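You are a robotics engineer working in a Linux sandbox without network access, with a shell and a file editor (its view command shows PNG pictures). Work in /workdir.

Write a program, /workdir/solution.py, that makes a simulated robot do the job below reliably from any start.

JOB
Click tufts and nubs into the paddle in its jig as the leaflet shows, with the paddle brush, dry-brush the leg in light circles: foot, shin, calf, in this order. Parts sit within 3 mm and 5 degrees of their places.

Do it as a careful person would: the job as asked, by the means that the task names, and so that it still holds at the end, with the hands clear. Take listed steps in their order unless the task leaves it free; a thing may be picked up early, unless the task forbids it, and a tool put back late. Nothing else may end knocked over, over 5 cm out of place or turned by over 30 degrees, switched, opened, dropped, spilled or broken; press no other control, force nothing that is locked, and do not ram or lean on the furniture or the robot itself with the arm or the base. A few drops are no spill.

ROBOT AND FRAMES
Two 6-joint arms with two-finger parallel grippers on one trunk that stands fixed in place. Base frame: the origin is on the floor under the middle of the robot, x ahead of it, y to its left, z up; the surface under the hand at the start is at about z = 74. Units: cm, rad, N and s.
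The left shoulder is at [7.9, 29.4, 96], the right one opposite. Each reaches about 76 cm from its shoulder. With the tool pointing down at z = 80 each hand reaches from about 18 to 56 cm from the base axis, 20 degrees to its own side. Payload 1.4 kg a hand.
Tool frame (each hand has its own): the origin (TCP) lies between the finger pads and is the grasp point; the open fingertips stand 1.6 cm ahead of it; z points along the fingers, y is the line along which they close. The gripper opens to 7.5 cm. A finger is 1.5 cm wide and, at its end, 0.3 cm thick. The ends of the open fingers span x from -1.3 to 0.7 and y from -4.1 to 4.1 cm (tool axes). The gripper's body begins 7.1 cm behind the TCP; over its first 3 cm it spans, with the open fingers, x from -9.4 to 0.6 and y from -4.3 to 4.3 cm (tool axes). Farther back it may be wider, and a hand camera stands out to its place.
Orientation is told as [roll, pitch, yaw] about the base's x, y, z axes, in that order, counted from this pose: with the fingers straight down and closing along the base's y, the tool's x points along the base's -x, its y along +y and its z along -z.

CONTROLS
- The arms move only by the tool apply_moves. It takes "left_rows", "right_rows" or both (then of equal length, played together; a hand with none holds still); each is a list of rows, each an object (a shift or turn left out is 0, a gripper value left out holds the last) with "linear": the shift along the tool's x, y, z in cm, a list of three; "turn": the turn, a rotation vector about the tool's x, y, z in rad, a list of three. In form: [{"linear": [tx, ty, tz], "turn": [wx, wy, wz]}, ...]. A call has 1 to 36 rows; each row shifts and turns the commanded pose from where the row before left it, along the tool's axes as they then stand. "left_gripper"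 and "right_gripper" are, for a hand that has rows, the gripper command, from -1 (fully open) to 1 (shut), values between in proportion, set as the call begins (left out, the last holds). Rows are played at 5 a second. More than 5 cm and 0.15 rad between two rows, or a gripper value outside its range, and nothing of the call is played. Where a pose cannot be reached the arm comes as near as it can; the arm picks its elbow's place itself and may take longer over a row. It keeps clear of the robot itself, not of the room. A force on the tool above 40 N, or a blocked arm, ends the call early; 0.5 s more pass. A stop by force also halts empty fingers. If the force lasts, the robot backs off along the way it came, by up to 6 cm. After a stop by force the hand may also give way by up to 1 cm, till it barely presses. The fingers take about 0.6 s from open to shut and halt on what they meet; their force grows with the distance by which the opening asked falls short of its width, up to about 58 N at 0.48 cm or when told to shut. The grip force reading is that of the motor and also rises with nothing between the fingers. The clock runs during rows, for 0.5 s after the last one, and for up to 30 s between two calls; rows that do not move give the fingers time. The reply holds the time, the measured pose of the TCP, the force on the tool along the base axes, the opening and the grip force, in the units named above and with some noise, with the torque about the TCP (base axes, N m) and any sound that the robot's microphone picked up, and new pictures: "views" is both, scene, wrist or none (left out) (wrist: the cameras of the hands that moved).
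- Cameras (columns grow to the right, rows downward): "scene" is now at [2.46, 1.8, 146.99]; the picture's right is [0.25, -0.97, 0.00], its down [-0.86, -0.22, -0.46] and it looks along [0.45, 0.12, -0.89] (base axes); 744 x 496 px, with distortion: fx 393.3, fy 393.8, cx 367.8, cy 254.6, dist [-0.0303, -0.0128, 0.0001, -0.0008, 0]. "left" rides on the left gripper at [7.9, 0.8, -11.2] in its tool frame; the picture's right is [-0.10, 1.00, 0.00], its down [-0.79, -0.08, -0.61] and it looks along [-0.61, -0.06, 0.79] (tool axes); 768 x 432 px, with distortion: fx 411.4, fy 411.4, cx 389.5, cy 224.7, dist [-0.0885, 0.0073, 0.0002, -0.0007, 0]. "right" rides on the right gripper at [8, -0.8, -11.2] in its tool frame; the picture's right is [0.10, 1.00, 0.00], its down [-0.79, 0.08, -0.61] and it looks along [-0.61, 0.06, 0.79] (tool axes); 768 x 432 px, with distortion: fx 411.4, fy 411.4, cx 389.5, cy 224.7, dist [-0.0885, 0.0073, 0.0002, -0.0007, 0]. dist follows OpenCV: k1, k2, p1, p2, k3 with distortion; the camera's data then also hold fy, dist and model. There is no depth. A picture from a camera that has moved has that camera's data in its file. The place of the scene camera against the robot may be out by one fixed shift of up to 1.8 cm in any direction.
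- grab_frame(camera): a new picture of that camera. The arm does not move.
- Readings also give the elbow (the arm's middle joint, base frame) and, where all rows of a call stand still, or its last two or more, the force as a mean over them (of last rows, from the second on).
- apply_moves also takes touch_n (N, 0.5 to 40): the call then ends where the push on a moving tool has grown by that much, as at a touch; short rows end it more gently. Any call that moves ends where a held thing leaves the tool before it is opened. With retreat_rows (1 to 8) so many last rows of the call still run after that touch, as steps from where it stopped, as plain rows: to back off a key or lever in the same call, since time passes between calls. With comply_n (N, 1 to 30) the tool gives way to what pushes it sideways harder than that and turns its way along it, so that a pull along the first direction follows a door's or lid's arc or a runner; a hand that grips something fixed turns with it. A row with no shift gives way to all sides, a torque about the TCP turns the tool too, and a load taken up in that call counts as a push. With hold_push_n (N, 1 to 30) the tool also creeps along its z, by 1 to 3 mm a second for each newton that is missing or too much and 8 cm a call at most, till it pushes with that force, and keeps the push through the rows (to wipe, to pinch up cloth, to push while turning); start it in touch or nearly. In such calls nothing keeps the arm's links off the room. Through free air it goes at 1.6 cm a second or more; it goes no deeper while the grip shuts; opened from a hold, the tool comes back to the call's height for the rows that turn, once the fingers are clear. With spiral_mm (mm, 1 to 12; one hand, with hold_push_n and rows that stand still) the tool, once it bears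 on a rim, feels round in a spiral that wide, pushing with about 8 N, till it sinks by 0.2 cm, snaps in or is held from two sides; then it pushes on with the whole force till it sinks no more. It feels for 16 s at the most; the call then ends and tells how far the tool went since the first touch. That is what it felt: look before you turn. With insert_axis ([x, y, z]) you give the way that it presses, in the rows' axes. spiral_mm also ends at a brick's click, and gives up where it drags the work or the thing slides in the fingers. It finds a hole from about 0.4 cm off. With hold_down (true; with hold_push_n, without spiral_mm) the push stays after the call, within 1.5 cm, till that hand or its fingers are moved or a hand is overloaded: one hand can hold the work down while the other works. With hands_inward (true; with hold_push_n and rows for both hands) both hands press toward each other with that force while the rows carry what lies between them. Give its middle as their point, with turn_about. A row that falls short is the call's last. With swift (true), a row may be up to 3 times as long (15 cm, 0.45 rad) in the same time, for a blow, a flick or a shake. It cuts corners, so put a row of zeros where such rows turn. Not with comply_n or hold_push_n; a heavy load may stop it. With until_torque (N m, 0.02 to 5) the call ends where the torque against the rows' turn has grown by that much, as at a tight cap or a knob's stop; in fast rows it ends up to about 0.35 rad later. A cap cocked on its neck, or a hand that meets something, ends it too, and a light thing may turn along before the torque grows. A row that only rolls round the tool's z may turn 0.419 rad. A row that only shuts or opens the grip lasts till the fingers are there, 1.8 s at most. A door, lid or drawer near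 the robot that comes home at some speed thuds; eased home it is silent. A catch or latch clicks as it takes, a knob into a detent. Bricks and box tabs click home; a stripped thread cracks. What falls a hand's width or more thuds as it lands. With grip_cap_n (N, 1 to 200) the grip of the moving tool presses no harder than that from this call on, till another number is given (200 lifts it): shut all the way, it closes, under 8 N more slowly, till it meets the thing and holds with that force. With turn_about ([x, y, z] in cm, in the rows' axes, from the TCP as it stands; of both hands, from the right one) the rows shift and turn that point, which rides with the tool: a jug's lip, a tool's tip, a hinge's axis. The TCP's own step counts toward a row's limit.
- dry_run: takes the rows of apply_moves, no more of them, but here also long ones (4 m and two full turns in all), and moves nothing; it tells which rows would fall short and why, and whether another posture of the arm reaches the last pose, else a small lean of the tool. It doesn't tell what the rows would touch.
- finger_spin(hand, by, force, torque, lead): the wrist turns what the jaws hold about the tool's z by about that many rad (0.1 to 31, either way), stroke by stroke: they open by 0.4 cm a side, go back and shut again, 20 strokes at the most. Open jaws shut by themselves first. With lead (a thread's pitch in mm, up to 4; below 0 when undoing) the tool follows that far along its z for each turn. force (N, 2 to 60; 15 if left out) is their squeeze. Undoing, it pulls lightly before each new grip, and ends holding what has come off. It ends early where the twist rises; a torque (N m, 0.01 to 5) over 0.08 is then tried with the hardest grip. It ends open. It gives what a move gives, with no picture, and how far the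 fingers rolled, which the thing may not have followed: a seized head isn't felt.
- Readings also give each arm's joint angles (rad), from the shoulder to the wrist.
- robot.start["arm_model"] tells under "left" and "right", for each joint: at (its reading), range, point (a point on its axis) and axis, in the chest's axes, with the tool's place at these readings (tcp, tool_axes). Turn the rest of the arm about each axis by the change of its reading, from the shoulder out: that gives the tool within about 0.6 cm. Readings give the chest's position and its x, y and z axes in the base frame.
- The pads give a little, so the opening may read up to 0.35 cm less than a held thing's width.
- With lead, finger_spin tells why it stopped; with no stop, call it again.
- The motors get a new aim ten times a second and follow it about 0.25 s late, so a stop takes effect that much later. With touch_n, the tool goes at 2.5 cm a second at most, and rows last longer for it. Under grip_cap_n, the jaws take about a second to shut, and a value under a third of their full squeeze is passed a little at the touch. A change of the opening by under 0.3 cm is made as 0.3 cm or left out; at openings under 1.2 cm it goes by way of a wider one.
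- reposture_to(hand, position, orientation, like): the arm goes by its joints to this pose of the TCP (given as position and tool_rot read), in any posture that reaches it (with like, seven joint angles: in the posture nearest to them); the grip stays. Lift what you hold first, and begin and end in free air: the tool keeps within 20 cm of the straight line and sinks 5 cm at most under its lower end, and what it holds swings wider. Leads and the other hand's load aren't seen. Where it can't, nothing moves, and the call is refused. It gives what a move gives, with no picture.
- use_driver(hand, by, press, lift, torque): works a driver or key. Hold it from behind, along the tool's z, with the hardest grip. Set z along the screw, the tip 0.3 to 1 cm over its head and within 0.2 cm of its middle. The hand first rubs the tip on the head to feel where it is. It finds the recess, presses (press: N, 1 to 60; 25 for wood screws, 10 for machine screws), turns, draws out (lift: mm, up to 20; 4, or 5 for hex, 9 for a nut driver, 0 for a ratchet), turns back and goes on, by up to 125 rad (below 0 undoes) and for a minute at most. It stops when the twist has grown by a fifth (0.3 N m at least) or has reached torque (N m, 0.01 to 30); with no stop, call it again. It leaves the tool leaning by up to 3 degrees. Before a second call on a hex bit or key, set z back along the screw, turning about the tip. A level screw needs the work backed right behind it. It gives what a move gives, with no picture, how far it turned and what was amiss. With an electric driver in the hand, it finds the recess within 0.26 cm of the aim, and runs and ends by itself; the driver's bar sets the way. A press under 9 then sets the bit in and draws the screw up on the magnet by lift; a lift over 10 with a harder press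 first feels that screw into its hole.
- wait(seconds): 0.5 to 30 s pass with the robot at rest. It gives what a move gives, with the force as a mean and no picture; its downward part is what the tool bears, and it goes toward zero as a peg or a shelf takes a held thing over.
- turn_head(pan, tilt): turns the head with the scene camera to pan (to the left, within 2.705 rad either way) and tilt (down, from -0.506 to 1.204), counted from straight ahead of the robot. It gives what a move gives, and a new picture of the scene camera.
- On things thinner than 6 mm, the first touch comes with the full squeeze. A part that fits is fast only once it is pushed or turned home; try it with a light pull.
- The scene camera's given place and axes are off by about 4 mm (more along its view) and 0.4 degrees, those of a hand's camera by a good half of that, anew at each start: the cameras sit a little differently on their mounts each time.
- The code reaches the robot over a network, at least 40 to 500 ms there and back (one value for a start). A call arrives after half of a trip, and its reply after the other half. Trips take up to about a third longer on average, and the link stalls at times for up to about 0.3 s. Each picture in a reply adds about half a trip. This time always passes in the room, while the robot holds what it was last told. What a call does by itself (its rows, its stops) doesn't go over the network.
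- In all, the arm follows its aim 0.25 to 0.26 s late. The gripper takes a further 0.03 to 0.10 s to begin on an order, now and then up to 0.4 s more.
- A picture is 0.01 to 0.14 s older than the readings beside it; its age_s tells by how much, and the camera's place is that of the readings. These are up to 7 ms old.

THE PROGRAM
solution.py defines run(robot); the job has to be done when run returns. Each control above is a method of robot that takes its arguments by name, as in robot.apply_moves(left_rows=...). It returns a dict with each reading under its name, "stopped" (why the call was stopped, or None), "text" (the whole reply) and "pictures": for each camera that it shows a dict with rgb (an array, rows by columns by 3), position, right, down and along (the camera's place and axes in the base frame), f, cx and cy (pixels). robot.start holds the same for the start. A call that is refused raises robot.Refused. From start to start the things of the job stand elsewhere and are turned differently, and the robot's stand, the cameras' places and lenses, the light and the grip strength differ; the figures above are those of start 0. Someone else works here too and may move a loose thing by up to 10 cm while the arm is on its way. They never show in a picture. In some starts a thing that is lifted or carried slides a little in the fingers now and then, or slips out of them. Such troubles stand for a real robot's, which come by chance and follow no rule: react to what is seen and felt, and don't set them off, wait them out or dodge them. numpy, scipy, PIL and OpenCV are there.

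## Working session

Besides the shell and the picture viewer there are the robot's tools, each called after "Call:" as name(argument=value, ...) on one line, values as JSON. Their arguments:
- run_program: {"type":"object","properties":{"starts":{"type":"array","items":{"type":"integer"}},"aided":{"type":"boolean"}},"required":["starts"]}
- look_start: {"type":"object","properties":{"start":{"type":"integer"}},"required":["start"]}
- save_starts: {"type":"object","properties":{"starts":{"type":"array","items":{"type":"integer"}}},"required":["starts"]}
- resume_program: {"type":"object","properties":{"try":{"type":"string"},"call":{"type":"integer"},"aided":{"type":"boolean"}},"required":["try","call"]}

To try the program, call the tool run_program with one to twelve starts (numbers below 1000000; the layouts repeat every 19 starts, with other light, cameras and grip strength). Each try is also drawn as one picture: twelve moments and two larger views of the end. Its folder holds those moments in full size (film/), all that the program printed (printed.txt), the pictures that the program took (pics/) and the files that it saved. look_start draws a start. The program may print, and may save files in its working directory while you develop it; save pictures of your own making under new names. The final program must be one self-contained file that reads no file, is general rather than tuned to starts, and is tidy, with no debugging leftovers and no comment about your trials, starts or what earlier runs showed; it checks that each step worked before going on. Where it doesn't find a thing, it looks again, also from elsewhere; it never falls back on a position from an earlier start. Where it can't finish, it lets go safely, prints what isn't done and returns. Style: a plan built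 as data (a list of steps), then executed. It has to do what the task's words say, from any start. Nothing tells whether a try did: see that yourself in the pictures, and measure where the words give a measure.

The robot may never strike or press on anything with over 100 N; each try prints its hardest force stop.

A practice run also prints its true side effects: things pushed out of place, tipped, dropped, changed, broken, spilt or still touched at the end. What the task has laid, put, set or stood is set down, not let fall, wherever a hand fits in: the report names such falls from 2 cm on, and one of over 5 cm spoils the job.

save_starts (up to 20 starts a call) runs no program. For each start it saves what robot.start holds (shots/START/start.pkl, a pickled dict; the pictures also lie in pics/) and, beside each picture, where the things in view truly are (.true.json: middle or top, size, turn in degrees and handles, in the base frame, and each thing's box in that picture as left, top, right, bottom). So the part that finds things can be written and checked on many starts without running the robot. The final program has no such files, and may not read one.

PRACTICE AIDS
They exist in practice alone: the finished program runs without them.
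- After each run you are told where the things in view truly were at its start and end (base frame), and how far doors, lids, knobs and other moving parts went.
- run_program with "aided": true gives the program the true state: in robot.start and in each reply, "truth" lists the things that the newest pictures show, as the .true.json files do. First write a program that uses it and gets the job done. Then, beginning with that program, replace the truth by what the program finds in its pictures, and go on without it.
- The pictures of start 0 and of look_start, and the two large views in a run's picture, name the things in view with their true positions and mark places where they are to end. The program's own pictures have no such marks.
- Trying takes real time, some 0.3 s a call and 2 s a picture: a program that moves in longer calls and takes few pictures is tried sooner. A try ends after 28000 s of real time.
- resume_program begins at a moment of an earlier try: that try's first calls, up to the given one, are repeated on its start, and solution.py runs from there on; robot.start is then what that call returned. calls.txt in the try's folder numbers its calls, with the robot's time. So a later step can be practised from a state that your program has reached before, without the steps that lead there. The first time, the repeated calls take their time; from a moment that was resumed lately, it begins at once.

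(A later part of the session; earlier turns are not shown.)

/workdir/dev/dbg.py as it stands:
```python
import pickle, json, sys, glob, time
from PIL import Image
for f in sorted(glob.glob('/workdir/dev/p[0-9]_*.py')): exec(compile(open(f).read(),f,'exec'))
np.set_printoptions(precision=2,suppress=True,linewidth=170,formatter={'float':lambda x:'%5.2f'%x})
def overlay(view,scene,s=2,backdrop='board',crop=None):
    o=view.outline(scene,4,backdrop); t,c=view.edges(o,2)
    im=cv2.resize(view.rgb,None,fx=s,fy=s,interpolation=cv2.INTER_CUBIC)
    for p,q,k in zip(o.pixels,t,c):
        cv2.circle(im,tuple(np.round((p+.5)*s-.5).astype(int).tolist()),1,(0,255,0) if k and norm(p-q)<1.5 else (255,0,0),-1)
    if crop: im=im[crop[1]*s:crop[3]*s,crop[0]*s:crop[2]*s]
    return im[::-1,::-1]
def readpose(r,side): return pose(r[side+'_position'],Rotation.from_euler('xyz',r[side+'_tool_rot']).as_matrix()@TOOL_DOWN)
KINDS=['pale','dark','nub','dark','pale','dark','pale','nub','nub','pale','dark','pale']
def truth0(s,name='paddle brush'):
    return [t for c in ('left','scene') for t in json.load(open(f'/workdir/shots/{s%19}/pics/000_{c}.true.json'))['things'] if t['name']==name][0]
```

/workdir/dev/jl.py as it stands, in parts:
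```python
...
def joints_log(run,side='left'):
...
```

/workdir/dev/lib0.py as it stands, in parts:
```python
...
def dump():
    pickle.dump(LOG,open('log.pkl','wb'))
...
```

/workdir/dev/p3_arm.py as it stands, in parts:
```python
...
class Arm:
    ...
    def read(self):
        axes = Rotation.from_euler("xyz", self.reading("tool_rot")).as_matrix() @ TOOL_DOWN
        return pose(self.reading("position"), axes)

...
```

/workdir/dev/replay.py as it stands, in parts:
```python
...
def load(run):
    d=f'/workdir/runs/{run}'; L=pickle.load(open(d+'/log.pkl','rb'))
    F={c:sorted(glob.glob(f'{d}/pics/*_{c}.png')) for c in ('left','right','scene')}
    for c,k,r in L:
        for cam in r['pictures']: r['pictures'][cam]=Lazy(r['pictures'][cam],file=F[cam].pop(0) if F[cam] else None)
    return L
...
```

```bash
cd /workdir; cat dev/p5_assembly.py dev/p9_plan.py dev/z_debug.py dev/build.sh dev/n.py dev/replay.py
```

```text
# ---------------------------------------------------------------- clicking the parts in

CARRY_Z = 81.8    # a carried part's foot clears the fitted tufts at this height


def grip_on(kind, heading, tilt, depth=1.0, beyond=0.0):
    """The tool's pose in the frame of an upright part, with the fingertips so deep below its top
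    and so far beyond its axis."""
    axes = tool_axes(heading, tilt)
    return pose(UP * (HEIGHT[kind] - depth) - axes @ (FINGERTIP + (beyond, 0, 0)), axes)


def least_tilt(arm, place):
    """The hand leans outward the more, the farther it has to reach."""
    for tilt in np.arange(0.28, 0.8, 0.03):
        goal = pose(place) @ grip_on("pale", arm.bearing(place), tilt)
        if arm.reaches(raised(goal, 3)):
            return tilt
    return 9.0


def finger_room(tool, opening, parts):
    """The least gap between the fingers and some upright parts."""
    shares = np.linspace(0, 1, 12)[:, None, None]
    room = 9.0
    for solid in finger_solids(opening)[:3:2]:
        lower, upper = solid.points[:4], solid.points[4:]
        rungs = (lower + shares * (upper - lower))[:, None]
        points = apply(tool, rungs[..., :2, :] + shares * (rungs[..., 2:, :] - rungs[..., :2, :])).reshape(-1, 3)
        for part in parts:
            local = apply(inverse(part.frame), points)
            room = min(room, np.maximum(norm(local[:, :2], axis=1) - WIDTH[part.kind] / 2,
                                        local[:, 2] - HEIGHT[part.kind]).min())
    return room


def seat(bench, hole):
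    """The pose of a part that is home in a hole."""
    return bench.paddle.frame @ pose((*HOLES[hole], -PEG))


def choose_part(bench, kind, hole):
    """The part, arm and tilt for a hole, such that the hands need lean little for the whole kind."""
    parts = [p for p in bench.parts if p.kind == kind and p.holder is None]
    holes = [h for k, h in LEAFLET if k == kind and h not in bench.filled]
    at_parts, at_holes = (np.array([[least_tilt(arm, frame[:3, 3]) for arm in bench.arms] for frame in frames])
                          for frames in ([p.frame for p in parts], [seat(bench, h) for h in holes]))
    tilts = np.maximum(at_holes[:, None], at_parts)
    costs = tilts + [0.06 * (arm is not (bench.viewer or bench.left)) for arm in bench.arms]
    row = holes.index(hole)
    column = dict(zip(*linear_sum_assignment(costs.min(2) ** 2)))[row]
    side = costs[row, column].argmin()
    if tilts[row, column, side] > 1:
        raise Failed("the part is out of reach")
    return parts[column], bench.arms[side], tilts[row, column, side]


def way_in(bench, arm, kind, hole, tilt):
    """The heading and the grip that leave the fingers most room between the fitted parts."""
    home = pose(seat(bench, hole)[:3, 3])
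    near = [part for part in bench.filled.values() if norm(part.frame[:3, 3] - home[:3, 3]) < 3.5]
    options = []
    for aside in np.arange(-0.75, 0.76, 0.125):
        heading = arm.bearing(home[:3, 3]) + aside
        if aside == 0 or arm.reaches(raised(home @ grip_on(kind, heading, tilt), 2)):
            for depth, beyond in product((1.0, 1.2) if kind == "nub" else (0.8, 1.0), (-0.35, -0.15, 0.1, 0.3)):
                room = finger_room(home @ grip_on(kind, heading, tilt, depth, beyond), WIDTH[kind] + 0.2, near)
                merit = min(room, 0.5) + 0.3 * depth - 0.2 * abs(aside) - 0.2 * abs(beyond - 0.1)
                options.append((merit, heading, (tilt, depth, beyond)))
    return max(options)[1:]


def must_look(bench, arm):
    if not bench.look(arm):
        arm.rise(2).play(views="wrist")
        if not bench.look(arm):
            raise Failed("the hand camera doesn't find the board")


def pick(bench, arm, part, heading, grip):
    """Takes an upright part out of its socket."""
    goal = pose(part.frame[:3, 3]) @ grip_on(part.kind, heading, *grip)
    if bench.viewer is not arm:
        park(bench, bench.other(arm))
        arm.to(raised(goal, 9)).pause().play(views="wrist")
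        must_look(bench, arm)
    arm.to(raised(goal, CARRY_Z - part.frame[2, 3])).to(raised(goal, 2), 0.3).pause().play(3.6, views="wrist")
    must_look(bench, arm)
    if bench.fit_part(part, level(0.1, 0), 3).support < 0.4:
        raise Failed("the part is not in its socket")
    for attempt in range(4):
        arm.nudge(goal).play(views="wrist")
        must_look(bench, arm)
        if norm(arm.miss(goal) @ goal[:3, :3] * (1, 0.7, 0.8)) < 0.16 + 0.04 * attempt:
            break
    arm.pause(2).play(0, views="wrist")
    must_look(bench, arm)
    fit = bench.fit_part(part, (np.array([0.06, 0.06, 0.01]), np.array([0.03, 0.03, 0])), 3)
    if abs(arm.opening + 0.2 - WIDTH[part.kind]) > 0.35:
        raise Failed("the fingers missed the part")
    part.put(fit.frame, arm)
    arm.rise(1, 0.12).rise(CARRY_Z - fit.frame[2, 3] - 0.5).pause()


def check_held(bench, part):
    """Looks whether the part has slid in the fingers."""
    arm = part.holder
    if arm.opening < 0.8:
        raise Failed("the part slipped out")
    lever = part.frame[:3, 3] - apply(arm.frame, FINGERTIP - (0, 0, 0.5))
    sight = part.frame[:3, 3] - arm.camera[:3, 3]
    across = arm.frame[:3, 1]
    upward = np.cross(sight, across) / norm(sight)
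    axes = np.array([upward, across, np.cross(upward, across)]).T
    fit = bench.fit_part(part, (np.array([0.1, 0.05, 0.005]), np.array([0.02, 0.005, 0.02]), axes, lever), 9)
    if fit.support > 0.5:
        part.put(fit.frame, arm)


def over_hole(bench, part, hole, heading, height):
    """The tool pose that holds the part upright with its foot so high above its seat."""
    axis = part.offset[:3, 2]
    axes = tool_axes(heading, np.arctan2(-axis[0], -axis[2]))
    axes = rot(np.cross(axes @ axis, UP)) @ axes
    return pose(seat(bench, hole)[:3, 3] + UP * height - axes @ part.offset[:3, 3], axes)


def insert(bench, arm, part, hole, heading):
    """Lowers the held part into its hole and presses till it clicks."""
    def goal(height):
        return over_hole(bench, part, hole, heading, height)

    def foot():
        return part.offset[:3, 3]

    def lower(height, pace=0.15):
        arm.nudge(goal(height), foot(), pace).play(views="wrist")
        must_look(bench, arm)
        check_held(bench, part)
        return arm.miss(goal(0), foot())

    arm.to(goal(CARRY_Z - FACE_Z + PEG)).pause().to(goal(2.6), 0.2).pause().play(views="wrist")
    must_look(bench, arm)
    check_held(bench, part)
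    for _ in range(3):
        lower(1.5)
        for attempt, height in enumerate((1.15, 1.05, 1.0, 0.95, 0.95)):
            if norm(lower(height)[:2]) < 0.08 + 0.015 * attempt:
                break
        if lower(0.2, 0.06)[2] > -0.5:
            break
    else:
        raise Failed("the peg doesn't find its hole")
    for depth in (1.15, 0.35, 0.35):
        arm.rise(-depth, 0.08).pause().play(views="wrist")
        clicked = "snap" in bench.link.reply["text"]
        bench.look(arm)
        check_held(bench, part)
        if clicked:
            break
    arm.queue(arm.read, 0.2).play()
    arm.play(WIDTH[part.kind] + 0.3)
    part.put(seat(bench, hole), bench.paddle)
    arm.rise(1.5, 0.15).rise(3).pause().play(views="wrist")
    must_look(bench, arm)
    return clicked


def click_in(bench, kind, hole):
    part, arm, tilt = choose_part(bench, kind, hole)
    heading, grip = way_in(bench, arm, kind, hole, tilt)
    pick(bench, arm, part, arm.bearing(part.frame[:3, 3]), grip)
    if not insert(bench, arm, part, hole, heading):
        print("NO CLICK")
    bench.filled[hole] = part


# ---------------------------------------------------------------- the plan

PLAN = (
    [("find the board", find_board, ())]
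    + [(f"click a {kind} part into the {hole} hole", click_in, (kind, hole)) for kind, hole in LEAFLET]
)


def run(robot):
    bench = Bench(robot)
    for index, (title, step, arguments) in enumerate(PLAN):
        try:
            step(bench, *arguments)
        except Failed as trouble:
            print(f"Could not {title}: {trouble}.")
            print("Not done: " + "; ".join(entry[0] for entry in PLAN[index:]) + ".")
            return
    print("Done.")


# ======== DEV ONLY
import pickle, traceback, time, io, sys
np.set_printoptions(precision=2, suppress=True, linewidth=200, formatter={'float': lambda x: '%.2f' % x})
_LOG = []; _OUT = []; _B = []
def note(*a): _OUT.append(' '.join(str(round(x, 2)) if isinstance(x, float) else str(x) for x in a))
def _wrap(owner, name, after=None, before=None):
    d = globals() if owner is None else None
    if d is not None and name not in d: return
    f = d[name] if d is not None else getattr(owner, name)
    def g(*a, **k):
        pre = before(*a, **k) if before else None
        r = f(*a, **k)
        if after: after(r, pre, *a, **k)
        return r
    if d is not None: d[name] = g
    else: setattr(owner, name, g)
def _strip(r):
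    return {**r, 'pictures': {c: {k: v for k, v in p.items() if k != 'rgb'} for c, p in r['pictures'].items()}}
_N = [0]
def _call(r, pre, link, control, **k):
    _LOG.append((control, k, _strip(r))); _N[0] += len(r['pictures'])
    sides = [s for s in ('left', 'right') if s + '_rows' in k]
    extra = [l for l in r['text'].split('\n') if not l.startswith(('left_', 'right_', 'chest', 'head', 'clock', 'left joints', 'right joints')) and l not in ('done', 'taken', 'moved')]
    note('  #%d p%d t%.1f' % (len(_LOG) - 1, _N[0], r['clock']), control if not sides else '', *['%s%d open %.2f F%s' % (s[0].upper(), len(k[s + '_rows']), r[s + '_opening'], r[s + '_ft_force']) for s in sides], ' | '.join(extra)[:300])
_wrap(Link, '__call__', _call)
_wrap(Arm, 'correct', before=lambda a, seen: note('      fix', apply(seen, FINGERTIP) - apply(a.frame, FINGERTIP), np.degrees(gap(a.frame, seen)[3:]), 'tip', apply(seen, FINGERTIP), 'sup', _S[0]))
_S = [0]
def _fit(r, pre, *a, **k): _S[0] = r.support
_wrap(View, 'fit', _fit)
_wrap(Arm, 'miss', lambda r, pre, a, *x: 'miss' in _OUT[-1] or note('      miss', r))
_wrap(Bench, 'look', lambda r, pre, b, a: r or note('      LOOK FAILED', _S[0]))
_wrap(Bench, '__init__', lambda r, pre, b, robot: _B.append(b))
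_wrap(Bench, 'fit_part', lambda r, pre, b, p, *x: note('      part', p.kind, r.support, gap(p.frame, r.frame) * [1, 1, 1, 57, 57, 57], 'paddle', gap(IN_JIG, b.paddle.frame)[[0, 1, 5]] * [1, 1, 57]))
_wrap(None, 'pick', before=lambda b, a, p, *x: note('PICK', a.side, p.kind, p.frame[:3, 3], np.hstack(x)))
_wrap(None, 'insert', lambda r, *a: note('INSERTED', r), before=lambda b, a, p, *x: note('INSERT', *x))
def _step(title, f):
    def g(b, *a):
        note('==', title); return f(b, *a)
    return g
_run = run
def run(robot):
    global PLAN
    PLAN = [(t, _step(t, f), a) for t, f, a in PLAN]
    _LOG.append(('start', {}, _strip(robot.start))); _N[0] = 2
    try: _run(robot)
    except Exception:
        note(traceback.format_exc()); print(traceback.format_exc()[-600:])
    finally:
        if type(robot).__name__ != 'Replay':
            pickle.dump(_LOG, open('log.pkl', 'wb')); open('notes.txt', 'w').write('\n'.join(_OUT) + '\n')
#!/bin/bash
# build.sh [extra dev files...]  -> solution.py ; "final" for no debug tail
cd /workdir
cat dev/p[0-9]_*.py > solution.py
if [ "$1" != final ]; then cat dev/z_debug.py "$@" >> solution.py; fi
python3 -c "exec(open('solution.py').read())" && wc -l solution.py
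mkdir -p old; cp solution.py old/sol_$(date +%H%M%S).py
import sys,re
# n.py run_dir [from_call to_call] : compact notes ; option -s summary only
t=open(f'/workdir/runs/{sys.argv[1]}/notes.txt').read()
a,b=(int(sys.argv[2]),int(sys.argv[3])) if len(sys.argv)>3 else (0,9999)
t=re.sub(r'stops so far: \d+, the hardest at \d+ N( \| )?','',t)
blocks=re.split(r'\n(?=  #)',t)
if a<0: a+=len(blocks); b+=len(blocks)
for B in blocks:
    m=re.match(r'  #(\d+)',B)
    if not m or not a<=int(m[1])<=b: continue
    L=[l.strip() for l in B.split('\n')]; fx=[i for i,l in enumerate(L) if l.startswith('fix')]
    if len(fx)>1: L[fx[0]]=L[fx[0]].split(' tip')[0]+' tip'+L[fx[-1]].split(' tip')[1]
    L=[l for i,l in enumerate(L) if i not in fx[1:]]
    s=re.sub(' +',' ',' '.join(L)); s=re.sub(r'(?<![\d])0\.(\d)',r'.\1',s).replace('-.00','0').replace(' .00',' 0').replace('[.00','[0').replace(',','')
    print(s[:int(sys.argv[4]) if len(sys.argv)>4 else 600])
"""load(run) -> log with pictures; replay(run, upto) -> (namespace, bench) state just after call #upto was processed (old code of that run)."""
import pickle, glob, json, numpy as np, sys, time
from PIL import Image
class Lazy(dict):
    def __missing__(s,k):
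        if k!='rgb': raise KeyError(k)
        return np.array(Image.open(s['file']).convert('RGB'))
def load(run):
    d=f'/workdir/runs/{run}'; L=pickle.load(open(d+'/log.pkl','rb'))
    F={c:sorted(glob.glob(f'{d}/pics/*_{c}.png')) for c in ('left','right','scene')}
    for c,k,r in L:
        for cam in r['pictures']: r['pictures'][cam]=Lazy(r['pictures'][cam],file=F[cam].pop(0) if F[cam] else None)
    return L
class Stop(BaseException): pass
class Replay:
    class Refused(Exception): pass
    def __init__(s,L,upto,hook=None): s.L,s.i,s.upto,s.start,s.hook=L,0,upto,L[0][2],hook
    def __getattr__(s,n):
        def f(**k):
            if s.hook: s.hook(s.i)
            if s.i>=min(s.upto,len(s.L)-1): raise Stop
            s.i+=1; return s.L[s.i][2]
        return f
def replay(run,upto=9999,code=None,hook=None):
    G={}; exec(compile(open(code or f'/workdir/runs/{run}/solution.py').read(),code or f'/workdir/runs/{run}/solution.py','exec'),G)
    try: G['run'](Replay(load(run),upto,hook and (lambda i:hook(i,G))))
    except Stop: pass
    return G,G['_B'][0]
def draw(G,b,solids=None,s=2,crop=(140,0,640,300)):
    import cv2
    v=b.view; scene=G['placed'](solids or sum(b.layers(),[]),G['inverse'](b.viewer.camera))
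    o=v.outline(scene,4,'board'); t,c=v.edges(o,2)
    im=cv2.resize(v.rgb,None,fx=s,fy=s,interpolation=cv2.INTER_CUBIC)
    for p,q,k in zip(o.pixels,t,c):
        cv2.circle(im,tuple(np.round((p+.5)*s-.5).astype(int).tolist()),1,(0,255,0) if k and np.linalg.norm(p-q)<1.5 else (255,0,0),-1)
    return im[int(crop[1]*s):int(crop[3]*s),int(crop[0]*s):int(crop[2]*s)][::-1,::-1]
def sheet(ims,cols=2,out='/workdir/v/a.png'):
    while len(ims)%cols: ims=ims+[ims[0]*0]
    Image.fromarray(np.vstack([np.hstack(ims[i:i+cols]) for i in range(0,len(ims),cols)])).save(out)
if __name__=='__main__':   # replay.py cols scale crop|full run:call,call ...
    cols,sc=int(sys.argv[1]),float(sys.argv[2]); crop=(0,0,768,432) if sys.argv[3]=='full' else tuple(map(int,sys.argv[3].split(','))); ims=[]
    for a in sys.argv[4:]:
        run,c=a.split(':'); c=list(map(int,c.split(',')))
        replay(run,max(c),hook=lambda i,G: i in c and ims.append(draw(G,G['_B'][0],None,sc,crop)))
    sheet(ims,cols)
```

```bash
cd /workdir; ls runs/008_start8 runs/008_start8/film; cat runs/008_start8/printed.txt | tail -20; ls shots | head -30; cat start0/pics/000_scene.json | head -50
```

```text
runs/008_start8:
calls.txt
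film
film.png
log.pkl
notes.txt
pics
printed.txt
solution.py

runs/008_start8/film:
00_0s.png
01_17s.png
02_38s.png
03_59s.png
04_80s.png
05_98s.png
06_118s.png
07_142s.png
08_169s.png
09_199s.png
10_236s.png
11_267s.png
Done.
0
1
10
11
12
13
14
15
16
17
18
2
3
4
5
6
7
8
9
{"position": [2.46, 1.8, 146.99], "right": [0.2477, -0.9688, 0.0], "down": [-0.8578, -0.2193, -0.4648], "along": [0.4504, 0.1151, -0.8854], "f": 393.3, "cx": 367.8, "cy": 254.6, "fy": 393.8, "dist": [-0.0303, -0.0128, 0.0001, -0.0008, 0], "model": "radial", "age_s": 0.029}
```

View /workdir/start0/pics/000_scene.png

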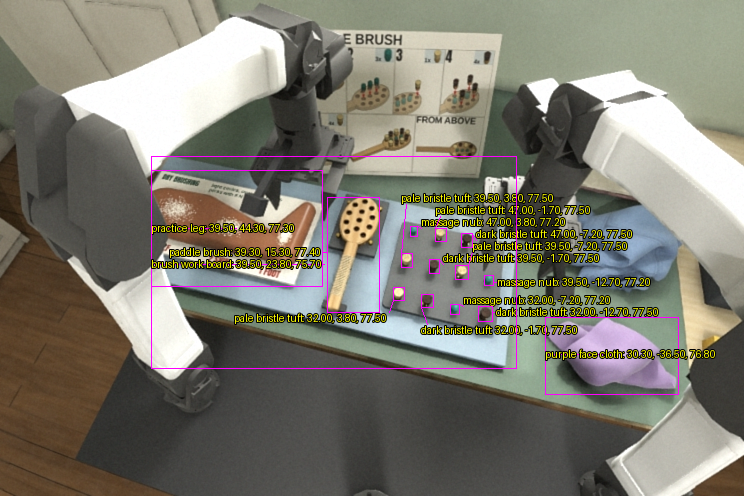

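```bash
cd /workdir; for r in 008_start1 008_start12 008_start8; do echo $r; grep -n -E "PICK|INSERTED" runs/$r/notes.txt | awk '{printf "%s ", $0; if (NR%2==0) print ""}' | cut -c1-150; done; grep -B60 "INSERTED False" runs/008_start1/notes.txt | grep -E "^  #" | cut -c1-20 | tr '\n' ' '
```

```text
008_start1
6:PICK left nub [-14.30 -22.50 75.90] [-0.73 0.28 1.20 0.10] 58:INSERTED True 
60:PICK left nub [0.70 -11.50 75.90] [-0.39 0.31 1.20 0.10] 114:INSERTED True 
116:PICK left nub [-6.80 -28.00 75.90] [-0.72 0.40 1.20 0.10] 160:INSERTED True 
162:PICK left pale [0.70 -17.00 75.90] [-0.48 0.40 1.00 0.10] 227:INSERTED False 
229:PICK left dark [0.70 -22.50 75.90] [-0.56 0.49 1.00 0.10] 283:INSERTED True 
285:PICK left dark [-14.30 -17.00 75.90] [-0.64 0.31 1.00 0.10] 341:INSERTED True 
343:PICK left dark [-14.30 -28.00 75.90] [-0.81 0.28 1.00 0.10] 384:INSERTED True 
386:PICK left dark [-6.80 -17.00 75.90] [-0.55 0.28 1.00 0.10] 427:INSERTED True 
429:PICK left pale [-14.30 -11.50 75.90] [-0.53 0.28 1.00 0.10] 498:INSERTED False 
500:PICK left pale [-6.80 -11.50 75.90] [-0.46 0.28 1.00 0.10] 541:INSERTED True 
543:PICK left pale [-6.80 -22.50 75.90] [-0.64 0.28 0.80 -0.35] 584:INSERTED True 
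586:PICK left pale [0.70 -28.00 75.90] [-0.64 0.61 1.00 -0.15] 636:INSERTED True 
008_start12
6:PICK left nub [-14.30 -22.50 75.90] [-0.95 0.28 1.20 0.10] 49:INSERTED True 
51:PICK left nub [0.70 -11.50 75.90] [-0.55 0.28 1.20 0.10] 95:INSERTED True 
97:PICK left nub [-6.80 -28.00 75.90] [-0.88 0.31 1.20 0.10] 178:INSERTED True 
180:PICK left pale [-14.30 -11.50 75.90] [-0.76 0.28 1.00 0.10] 240:INSERTED True 
242:PICK left dark [-14.30 -17.00 75.90] [-0.85 0.28 1.00 0.10] 296:INSERTED False 
298:PICK left dark [-14.30 -28.00 75.90] [-0.99 0.28 1.00 0.10] 349:INSERTED True 
351:PICK left dark [-6.80 -17.00 75.90] [-0.73 0.28 1.00 0.10] 403:INSERTED True 
405:PICK left dark [0.70 -22.50 75.90] [-0.72 0.37 1.00 0.10] 
008_start8
6:PICK left nub [-14.30 -22.50 75.90] [-0.75 0.28 1.20 0.10] 49:INSERTED True 
51:PICK left nub [-6.80 -28.00 75.90] [-0.70 0.28 1.20 0.10] 92:INSERTED True 
94:PICK left nub [0.70 -11.50 75.90] [-0.33 0.28 1.20 0.10] 142:INSERTED True 
144:PICK left pale [-14.30 -11.50 75.90] [-0.47 0.28 1.00 0.10] 190:INSERTED True 
192:PICK left dark [-14.30 -17.00 75.90] [-0.60 0.28 1.00 0.10] 233:INSERTED True 
235:PICK left dark [-14.30 -28.00 75.90] [-0.80 0.28 1.00 0.10] 284:INSERTED True 
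286:PICK left dark [-6.80 -17.00 75.90] [-0.51 0.28 1.00 0.10] 327:INSERTED True 
329:PICK left dark [0.70 -22.50 75.90] [-0.53 0.28 1.00 0.10] 375:INSERTED True 
377:PICK left pale [-6.80 -11.50 75.90] [-0.39 0.28 1.00 0.10] 428:INSERTED True 
430:PICK left pale [-6.80 -22.50 75.90] [-0.61 0.28 1.00 0.10] 476:INSERTED True 
478:PICK left pale [0.70 -17.00 75.90] [-0.44 0.28 1.00 -0.35] 525:INSERTED True 
527:PICK left pale [0.70 -28.00 75.90] [-0.61 0.37 1.00 -0.35] 571:INSERTED True 
  #44 p38 t93.6  L5    #45 p39 t95.0  L2    #46 p40 t96.4  L2    #47 p41 t98.0  L2    #48 p42 t102.0  L1   #49 p43 t103.7  L3   #50 p44 t105.5  L3   #51 p45 t107.0  L2   #52 p46 t108.5  L2   #53 p47 t110.4  L4   #54 p48 t112.5  L5   #55 p49 t114.0  L2   #56 p50 t115.5  L2   #57 p50 t116.9  L2   #58 p50 t119.3  L1   #59 p51 t121.3  L6   #115 p99 t242.8  L   #116 p100 t244.3     #117 p101 t246.0     #118 p102 t247.9     #119 p103 t249.3     #120 p104 t250.8     #121 p105 t252.3     #122 p106 t254.4     #123 p107 t256.5     #124 p108 t258.0     #125 p109 t259.6     #126 p109 t261.1     #127 p109 t262.7     #128 p110 t264.7   
```

```bash
cd /workdir; python3 - <<'E'
import pickle,json
s=pickle.load(open('shots/0/start.pkl','rb'))
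print(s['text'][:1500])
print(json.dumps(s['arm_model']['left']))
print(open('shots/0/pics/'+[f for f in __import__('os').listdir('shots/0/pics') if 'scene.true' in f][0]).read()[:2500])
E
```

```text
clock: 0.0
left_position: [33.83, 20.69, 98.5]
left_tool_rot: [0.005, -0.009, -0.009]
left_ft_force: [-0.6, -0.1, 0.4]
left_torque: [0.0, -0.04, -0.01]
left_opening: 7.49
left_gripper_force: 0.0
left_joint angles: [0.286, 0.237, 0.0, 1.539, 1.36, 1.578, 0.278]
left_elbow: [13.9, 27.7, 121.69]
right_position: [31.56, -11.42, 98.49]
right_tool_rot: [0.0, -0.009, 0.012]
right_ft_force: [1.0, -0.5, 0.0]
right_torque: [0.03, 0.01, 0.02]
right_opening: 7.49
right_gripper_force: 0.1
right_joint angles: [0.559, 0.304, 0.0, 1.452, 1.377, 1.576, 0.546]
right_elbow: [14.38, -24.8, 121.19]
chest position: [0.01, -0.01, 96.01]
chest axes: [[1.0, 0.0004, 0.0], [-0.0004, 1.0, 0.0], [0.0, 0.0, 1.0]]
head pan, tilt: [0.25, 1.087]
{"at": [0.28588, 0.23719, 0.0, 1.53868, 1.35909, 1.5776, 0.27698], "range": [[-2.58309, 3.01942], [-1.53589, 2.05949], [0.0, 0.0], [0.03491, 3.05433], [-1.53589, 1.53589], [0.03491, 3.10669], [-2.05949, 2.05949]], "point": [[6.0, 30.0, -4.09], [7.92, 29.43, 0.0], [7.92, 29.43, 0.0], [13.87, 27.68, 25.66], [38.06, 20.58, 26.55], [41.89, 19.45, 19.17], [38.13, 20.58, 15.62]], "axis": [[0.0, 0.0, -1.0], [0.282, 0.9594, 0.0], [0.0, 0.0, 0.0], [0.282, 0.9594, 0.0], [0.282, 0.9594, 0.0], [0.9594, -0.282, 0.0066], [-0.0083, -0.0047, 1.0]], "slides": [false, false, false, false, false, false, false], "tcp": [33.84, 20.68, 2.48], "tool_axes": [[-0.9999, 0.0088, -0.0082], [0.0088, 1.0, 0.0047], [0.0083, 0.0047, -1.0]]}
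{"time_s": 0.0, "things": [{"name": "massage nub", "centre": [32.0, -7.2, 77.2], "size": [1.4, 1.4, 2.6], "yaw": -90.0, "tilt": 0, "foot_top_z": [75.8, 78.5], "box": [450, 304, 459, 314]}, {"name": "massage nub", "centre": [39.5, -12.7, 77.2], "size": [1.4, 1.4, 2.6], "yaw": -90.0, "tilt": 0, "foot_top_z": [75.8, 78.5], "box": [484, 275, 493, 285]}, {"name": "massage nub", "centre": [47.0, 3.8, 77.2], "size": [1.4, 1.4, 2.6], "yaw": -90.0, "tilt": 0, "foot_top_z": [75.8, 78.5], "box": [410, 226, 417, 236]}, {"name": "pale bristle tuft", "centre": [32.0, 3.8, 77.5], "size": [1.8, 1.8, 3.3], "yaw": -90.0, "tilt": 0, "foot_top_z": [75.9, 79.2], "box": [393, 287, 404, 300]}, {"name": "dark bristle tuft", "centre": [39.5, -1.7, 77.5], "size": [1.8, 1.8, 3.3], "yaw": -90.0, "tilt": 0, "foot_top_z": [75.9, 79.2], "box": [429, 259, 439, 273]}, {"name": "pale bristle tuft", "centre": [47.0, -12.7, 77.5], "size": [1.8, 1.8, 3.3], "yaw": -90.0, "tilt": 0, "foot_top_z": [75.9, 79.2]}, {"name": "dark bristle tuft", "centre": [32.0, -12.7, 77.5], "size": [1.8, 1.8, 3.3], "yaw": -90.0, "tilt": 0, "foot_top_z": [75.9, 79.2], "box": [478, 306, 492, 321]}, {"name": "pale bristle tuft", "centre": [39.5, -7.2, 77.5], "size": [1.8, 1.8, 3.3], "yaw": -90.0, "tilt": 0, "foot_top_z": [75.9, 79.2], "box": [455, 265, 468, 279]}, {"name": "dark bristle tuft", "centre": [47.0, -7.2, 77.5], "size": [1.8, 1.8, 3.3], "yaw": -90.0, "tilt": 0, "foot_top_z": [75.9, 79.2], "box": [461, 233, 472, 247]}, {"name": "pale bristle tuft", "centre": [47.0, -1.7, 77.5], "size": [1.8, 1.8, 3.3], "yaw": -90.0, "tilt": 0, "foot_top_z": [75.9, 79.2], "box": [435, 228, 446, 241]}, {"name": "dark bristle tuft", "centre": [32.0, -1.7, 77.5], "size": [1.8, 1.8, 3.3], "yaw": -90.0, "tilt": 0, "foot_top_z": [75.9, 79.2], "box":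 [421, 294, 433, 307]}, {"name": "pale bristle tuft", "centre": [39.5, 3.8, 77.5], "size": [1.8, 1.8, 3.3], "yaw": -90.0, "tilt": 0, "foot_top_z": [75.9, 79.2], "box": [401, 253, 412, 267]}, {"name": "paddle brush", "centre": [39.3, 15.3, 77.4], "size": [7.9, 26.5, 1.6], "yaw": -90.0, "tilt": 0, "foot_top_z": [76.6, 78.2], "handles": [[33.5, 15.3, 77.4]], "box": [327, 197, 379, 312]}, {"name": "practice leg", "centre": [39.5, 44.3, 77.3], "size": [40.0, 20.0, 3.8], "yaw": -90.0, "tilt": 0, "foot_top_z": [75.4, 79.2], "box": [151, 170, 322, 286]}, {"name": "brush work board", "centre": [39.5, 23.8, 75.7], "size": [84.0, 31.0, 3.5], "yaw": -90.0, "tilt": 0, "foot_top_z": [74.0, 77.5], "bo
```

```bash
cd /workdir; python3 dev/n.py 008_start1 48 59 330; echo; python3 dev/n.py 008_start1 121 128 330; echo; grep -B30 "INSERTED False" runs/008_start12/notes.txt | grep -E "^  #" | cut -c1-8 | tr '\n' ' '
```

```text
#48 p42 t102.0 L15 open 1.63 F[8.7 -1.3 .4] fix [-.01 .16 .07] [-.48 -.39 -.05] tip [5.05 -.02 82.10] sup .92 part pale .76 [0 .02 0 -.07 .10 -.08] paddle [.18 -.09 -.17] miss [.33 -.11 -.82]
#49 p43 t103.7 L3 open 1.63 F[-8.2 1.8 .3] fix [.05 -.05 .15] [.01 -.15 .09] tip [5.42 -.23 82.04] sup .91 part pale .81 [0 -.01 .01 -.33 .12 -.08] paddle [.19 -.09 -.17] miss [-.07 .10 -2.26]
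#50 p44 t105.5 L3 open 1.63 F[-1.8 .3 .2] fix [-.01 -.14 .01] [-.04 .08 -.23] tip [5.44 -.23 80.83] sup .93 part pale .76 [-.02 -.01 -.02 -.09 .11 0] paddle [.21 -.09 -.30] miss [-.04 .11 -1.03]
#51 p45 t107.0 L2 open 1.63 F[.7 -.5 1.0] fix [-.01 -.07 -.01] [-.01 -.02 0] tip [5.50 -.24 80.79] sup .93 part pale .78 [0 0 0 -.03 .10 -.01] paddle [.21 -.09 -.32] miss [-.09 .12 -1.00]
#52 p46 t108.5 L2 open 1.63 F[3.1 -.5 1.1] fix [-.05 -.07 -.05] [0 -.01 -.14] tip [5.35 -.20 80.57] sup .93 part pale .71 [0 .01 0 .17 .04 .06] paddle [.22 -.08 -.23] miss [.07 .08 -.77]
#53 p47 t110.4 L4 open 1.63 F[1.6 -.1 1.5] fix [.06 -.01 .04] [.02 -.10 .08] tip [5.35 -.09 80.17] sup .92 part pale .58 [.02 -.01 .02 -.42 .09 .09] paddle [.23 -.09 -.19] miss [.07 -.02 -.39]
#54 p48 t112.5 L5 open 1.63 F[.7 -1.3 12.0] fix [0 -.02 .23] [-.05 -.21 -.03] tip [5.36 -.09 79.90] sup .92 part pale .44 [0 -.02 0 -.47 .08 .06] paddle [.23 -.09 -.06]
#55 p49 t114.0 L2 open 1.63 F[-.1 -.7 14.5] fix [-.02 .03 .05] [-.14 -.26 .06] tip [5.39 -.09 79.89] sup .92 part pale .46 [0 -.02 0 -.52 .10 .09] paddle [.24 -.10 .11]
#56 p50 t115.5 L2 open 1.63 F[-3.4 .6 15.5] fix [-.05 .04 .08] [-.12 -.13 .13] tip [5.38 -.08 79.89] sup .91 part pale .44 [-.02 -.01 -.01 -.46 .09 .09] paddle [.21 -.12 .46]
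#57 p50 t116.9 L2 open 1.63 F[-5.4 1.4 2.8]
#58 p50 t119.3 L1 open 2.11 F[.4 .5 .5]
#59 p51 t121.3 L6 open 2.11 F[-.4 -.2 -2.0] fix [-.16 .21 -.54] [.06 .14 .28] tip [5.43 -.09 83.47] sup .84 INSERTED False == click a dark part into the first right hole PICK left dark [.70 -22.50 75.90] [-.56 .49 1.00 .10]

#121 p105 t252.3 L2 open 1.63 F[2.6 -.4 -1.3] fix [-.03 -.01 0] [-.11 .01 -.11] tip [1.97 -2.56 80.75] sup .88 part pale .6 [.01 -.01 .01 -.21 -.02 -.05] paddle [.52 -.02 1.07] miss [-.11 .06 -1.02]
#122 p106 t254.4 L5 open 1.63 F[7.0 -2.0 -.5] fix [.04 -.01 .02] [.04 .01 .01] tip [1.90 -2.55 80.09] sup .89 part pale .61 [-.01 0 -.01 .20 .04 -.03] paddle [.50 -.01 1.14] miss [-.03 .05 -.35]
#123 p107 t256.5 L5 open 1.63 F[4.3 -.1 9.2] fix [.03 0 .22] [-.13 -.24 -.02] tip [1.87 -2.55 79.82] sup .9 part pale .69 [0 .02 .01 .30 .05 -.01] paddle [.50 -.03 1.02]
#124 p108 t258.0 L2 open 1.63 F[3.2 .0 12.2] fix [.03 -.01 .07] [-.02 .01 .01] tip [1.89 -2.56 79.81] sup .9 part pale .64 [0 .01 0 .25 .04 -.01] paddle [.50 -.03 1.05]
#125 p109 t259.6 L2 open 1.63 F[-6.7 2.1 11.9] fix [.01 .04 .07] [.02 -.10 0] tip [1.91 -2.55 79.82] sup .89 part pale .69 [0 .02 0 .29 .05 0] paddle [.51 -.03 1.05]
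#126 p109 t261.1 L2 open 1.63 F[-.1 .0 2.4] heard: snap
#127 p109 t262.7 L1 open 2.11 F[.9 -.3 -.3]
#128 p110 t264.7 L6 open 2.11 F[.2 .8 -.4] fix [-.03 -.04 -.29] [-.06 .34 -.04] tip [2.02 -2.57 83.91] sup .81 INSERTED False == click a pale part into the second left hole PICK left pale [-6.80 -11.50 75.90] [-.46 .28 1.00 .10]

  #67 p5   #68 p6   #69 p6   #70 p6   #71 p6   #72 p6   #73 p6   #74 p6 
```

```bash
cd /workdir; cat dev/jl.py; python3 - <<'E'
import pickle
d=pickle.load(open('dev/j.pkl','rb'))
print(type(d), list(d)[:3] if isinstance(d,dict) else len(d))
k=list(d)[0]; print(type(d[k]), len(d[k])); print(d[k][10])
E
```

```text
exec(open('/workdir/dev/dbg.py').read())
def joints_log(run,side='left'):
    L=pickle.load(open(f'/workdir/runs/{run}/log.pkl','rb'))
    class R: start=pickle.load(open('/workdir/shots/0/start.pkl','rb'))
    R.start={**L[0][2],'pictures':R.start['pictures']}
    A=Arm(Link(R),side); cmd=A.read; out=[]
    for i,(c,k,r) in enumerate(L):
        if side+'_rows' not in k: continue
        q=np.array(r[side+'_joint angles'])[JOINTS]; rd=readpose(r,side); path=[]
        for row in k[side+'_rows']:
            cmd=cmd@pose(row['linear'],rot(row.get('turn',[0,0,0]))); path.append(cmd)
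        if r['stopped'] or 'now the measured' in r['text']: cmd=rd
        out.append(dict(i=i,q=A.solve(rd,q)[0],qr=q,qc=A.solve(cmd,q)[0],cmd=cmd,read=rd,F=np.array(r[side+'_ft_force']),r=r,path=path))
    return A,out
if __name__=='__main__' and len(sys.argv)>1:
    A,O=joints_log(sys.argv[1]); m=lambda v:str(np.round(v*1000).astype(int))
    for p,o in zip(O,O[1:]):
        if int(sys.argv[2])<=o['i']<=int(sys.argv[3]):
            print(o['i'],'q3 %.2f'%o['q'][2],'dcmd',m(o['qc']-p['qc']),'dq',m(o['qr']-p['qr']),'lag',m(o['qc']-o['q']),'ik-rd',m((o['q']-o['qr'])[1:4]),'e',o['read'][:3,3]-o['cmd'][:3,3],o['r']['pictures'].get('left',{}).get('age_s'))
<class 'dict'> ['008_start4', '008_start15', '008_start8']
<class 'tuple'> 2Traceback (most recent call last):
  File "<stdin>", line 4, in <module>
IndexError: tuple index out of range
```

```bash
cd /workdir; cat > dev/an9.py <<'E'
import sys; sys.argv=sys.argv[:1]
exec(open('/workdir/dev/jl.py').read())
D={}
for s in (1,12,15,17,2,22,4,8):
    A,O=joints_log(f'008_start{s}')
    D[s]=[(o['i'],o['q'],o['qc'],len(o['path']),o['F'],o['r']['left_opening']) for o in O]
pickle.dump(D,open('/workdir/dev/j2.pkl','wb'))
E
python3 dev/an9.py; python3 -c "import matplotlib; print(matplotlib.__version__)"; tail -30 dev/an8.py
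```

```text
import sys; sys.path.insert(0,'dev')
from lib0 import *
np.set_printoptions(precision=2,formatter={'float':lambda x:'%5.2f'%x})
for s in (4,15):
    L=pickle.load(open(f'runs/005_start{s}/log.pkl','rb'))
    C=np.array([t for t in L[0]['truth'] if t['name']=='paddle brush'][0]['centre'][:2])+[7.1,0]
    for side in ('left','right'):
        for r in L[1:-9]+L[-3:]:
            if side not in r['pictures']: continue
            try: d,w,n=pnp(r,side,C)
            except Exception: continue
            if n<6: continue
            p,R=np.array(r[side+'_position']),rpy(*r[side+'_tool_rot'])
            print(s,side[0],np.array(r[side+'_joint angles'])[JOINTS],d,np.degrees(w),R.T@d,np.degrees(R.T@w),n)Traceback (most recent call last):
  File "<string>", line 1, in <module>
    import matplotlib; print(matplotlib.__version__)
    ^^^^^^^^^^^^^^^^^
ModuleNotFoundError: No module named 'matplotlib'
```

```bash
cd /workdir; cat > dev/an10.py <<'E'
import pickle, numpy as np
D=pickle.load(open('/workdir/dev/j2.pkl','rb'))
for j in range(6):
    print('J',j+1)
    for s,O in D.items():
        dq=np.array([o[1][j]-p[1][j] for p,o in zip(O,O[1:])])*1000; e=np.array([o[2][j]-o[1][j] for o in O[1:]])*1000
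        ok=np.array([abs(o[4][2])<5 and o[3]<=4 for o in O[1:]])
        P=ok&(dq>3); M=ok&(dq<-3)
        f=lambda v:'%5.1f±%3.1f(%2d)'%(np.median(v),v.std(),len(v)) if len(v) else ' '*13
        print('  ',s,f(e[P]),f(e[M]),end=' |' if s not in (17,8) else '\n')
# Dahl-like model fit: de/dc = g*(1 - sign*e/b)
from scipy.optimize import least_squares
for j in range(6):
    rows=[]
    for s,O in D.items():
        for p,o in zip(O,O[1:]):
            if abs(o[4][2])<5 and abs(p[4][2])<5 and o[3]<=4 and abs(o[5]-p[5])<.1: rows.append(((p[2][j]-p[1][j])*1e3,(o[2][j]-p[2][j])*1e3,(o[2][j]-o[1][j])*1e3))
    e0,dc,e1=np.array(rows).T
    def hard(x): return np.clip(e0+dc,x[1]-x[0],x[1]+x[0])-e1
    def dahl(x): t=x[1]+x[0]*np.sign(dc); return t+(e0-t)*np.exp(-abs(dc)/x[2])-e1
    a=least_squares(hard,[5,0],loss='soft_l1'); b=least_squares(dahl,[5,0,8],loss='soft_l1')
    print(j+1,len(e0),'none %.1f'%np.std(e1-e0),'hard',a.x.round(1),'%.1f'%a.fun.std(),'dahl',b.x.round(1),'%.1f'%b.fun.std())
E
python3 dev/an10.py
```

```text
J 1
   1   0.1±0.6( 4)  -2.8±1.3(13) |   12   3.0±0.2( 2)  -1.5±2.7( 6) |   15                -1.4±0.3( 2) |   17   3.4±0.8( 6)  -1.2±0.9( 3)
   2                -4.5±0.3( 2) |   22                -3.1±0.7( 3) |   4   2.7±1.3( 5)   1.3±2.2(11) |   8   1.8±1.6(10)  -2.4±1.4( 5)
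J 2
   1   2.3±4.9(29)   3.0±4.0(20) |   12   7.3±5.3(16)   3.1±5.7(11) |   15   6.6±27.3( 4)   3.5±2.3( 2) |   17  -3.2±5.6(19)  -7.2±9.7(10)
   2  -5.5±0.1( 2) -12.0±1.1( 4) |   22   2.2±3.9( 7)  -7.7±1.5( 2) |   4   5.8±5.4(22)  -2.8±4.1( 6) |   8  -3.0±3.8(23)   4.2±3.1( 8)
J 3
   1   1.2±9.0(43)  -2.9±9.3(14) |   12   5.2±9.4(27)   4.4±4.6(12) |   15  -2.4±3.8( 8)  -4.1±48.8( 4) |   17  13.4±9.2(30)  15.4±9.2(16)
   2  -5.5±3.7( 5)  -4.6±2.7( 5) |   22   5.5±3.5( 8)   3.0±6.1( 4) |   4  -0.1±5.5(31)  -6.0±6.0(14) |   8   7.7±6.3(33)   4.4±3.5( 5)
J 4
   1  -3.9±7.7( 8) -10.5±8.1(47) |   12  -4.1±6.6( 7) -12.6±5.9(26) |   15  14.0±32.1( 3)  -5.0±5.3( 7) |   17  -0.4±12.6( 8) -11.6±7.1(31)
   2   2.2±2.0( 2)  -6.9±5.4( 5) |   22   4.9±1.1( 2) -11.2±2.8(11) |   4   9.9±5.0( 9)  -9.6±4.5(25) |   8  -3.6±1.8( 4)  -7.2±7.1(39)
J 5
   1  -3.1±0.0( 1)   0.7±5.7( 6) |   12   2.7±0.0( 1)  -1.9±0.9( 2) |   15                 1.0±3.0( 2) |   17                 6.3±0.0( 1)
   2   1.2±0.0( 1)               |   22                 2.1±0.0( 1) |   4   0.9±0.0( 1)   6.0±2.6( 3) |   8  14.5±0.4( 2)  -4.3±0.0( 1)
J 6
   1   9.1±0.8( 5)  -9.6±2.5( 5) |   12  10.8±0.0( 1)               |   15                             |   17  10.0±0.5( 2)  -5.4±1.1( 3)
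   2                -6.7±1.5( 3) |   22                             |   4   2.5±0.0( 1)  -5.9±1.2( 3) |   8  11.1±3.6( 3)              
1 253 none 1.2 hard [2.1 0.1] 1.4 dahl [ 2.7 -0.1 11.2] 1.0
2 253 none 4.9 hard [ 7.8 -2.9] 5.1 dahl [ 9.8 -5.4 30.2] 3.6
3 253 none 6.4 hard [6.1 1.8] 7.9 dahl [ 8.   0.5 56.3] 5.7
4 253 none 8.2 hard [ 9.9 -1.5] 4.7 dahl [13.3  1.5 21.4] 4.1
5 253 none 1.7 hard [11.8  2.7] 0.9 dahl [14.7 -0.  21.2] 0.9
6 253 none 2.8 hard [9.6 0.7] 1.2 dahl [12.9  0.7 17.5] 1.2
```

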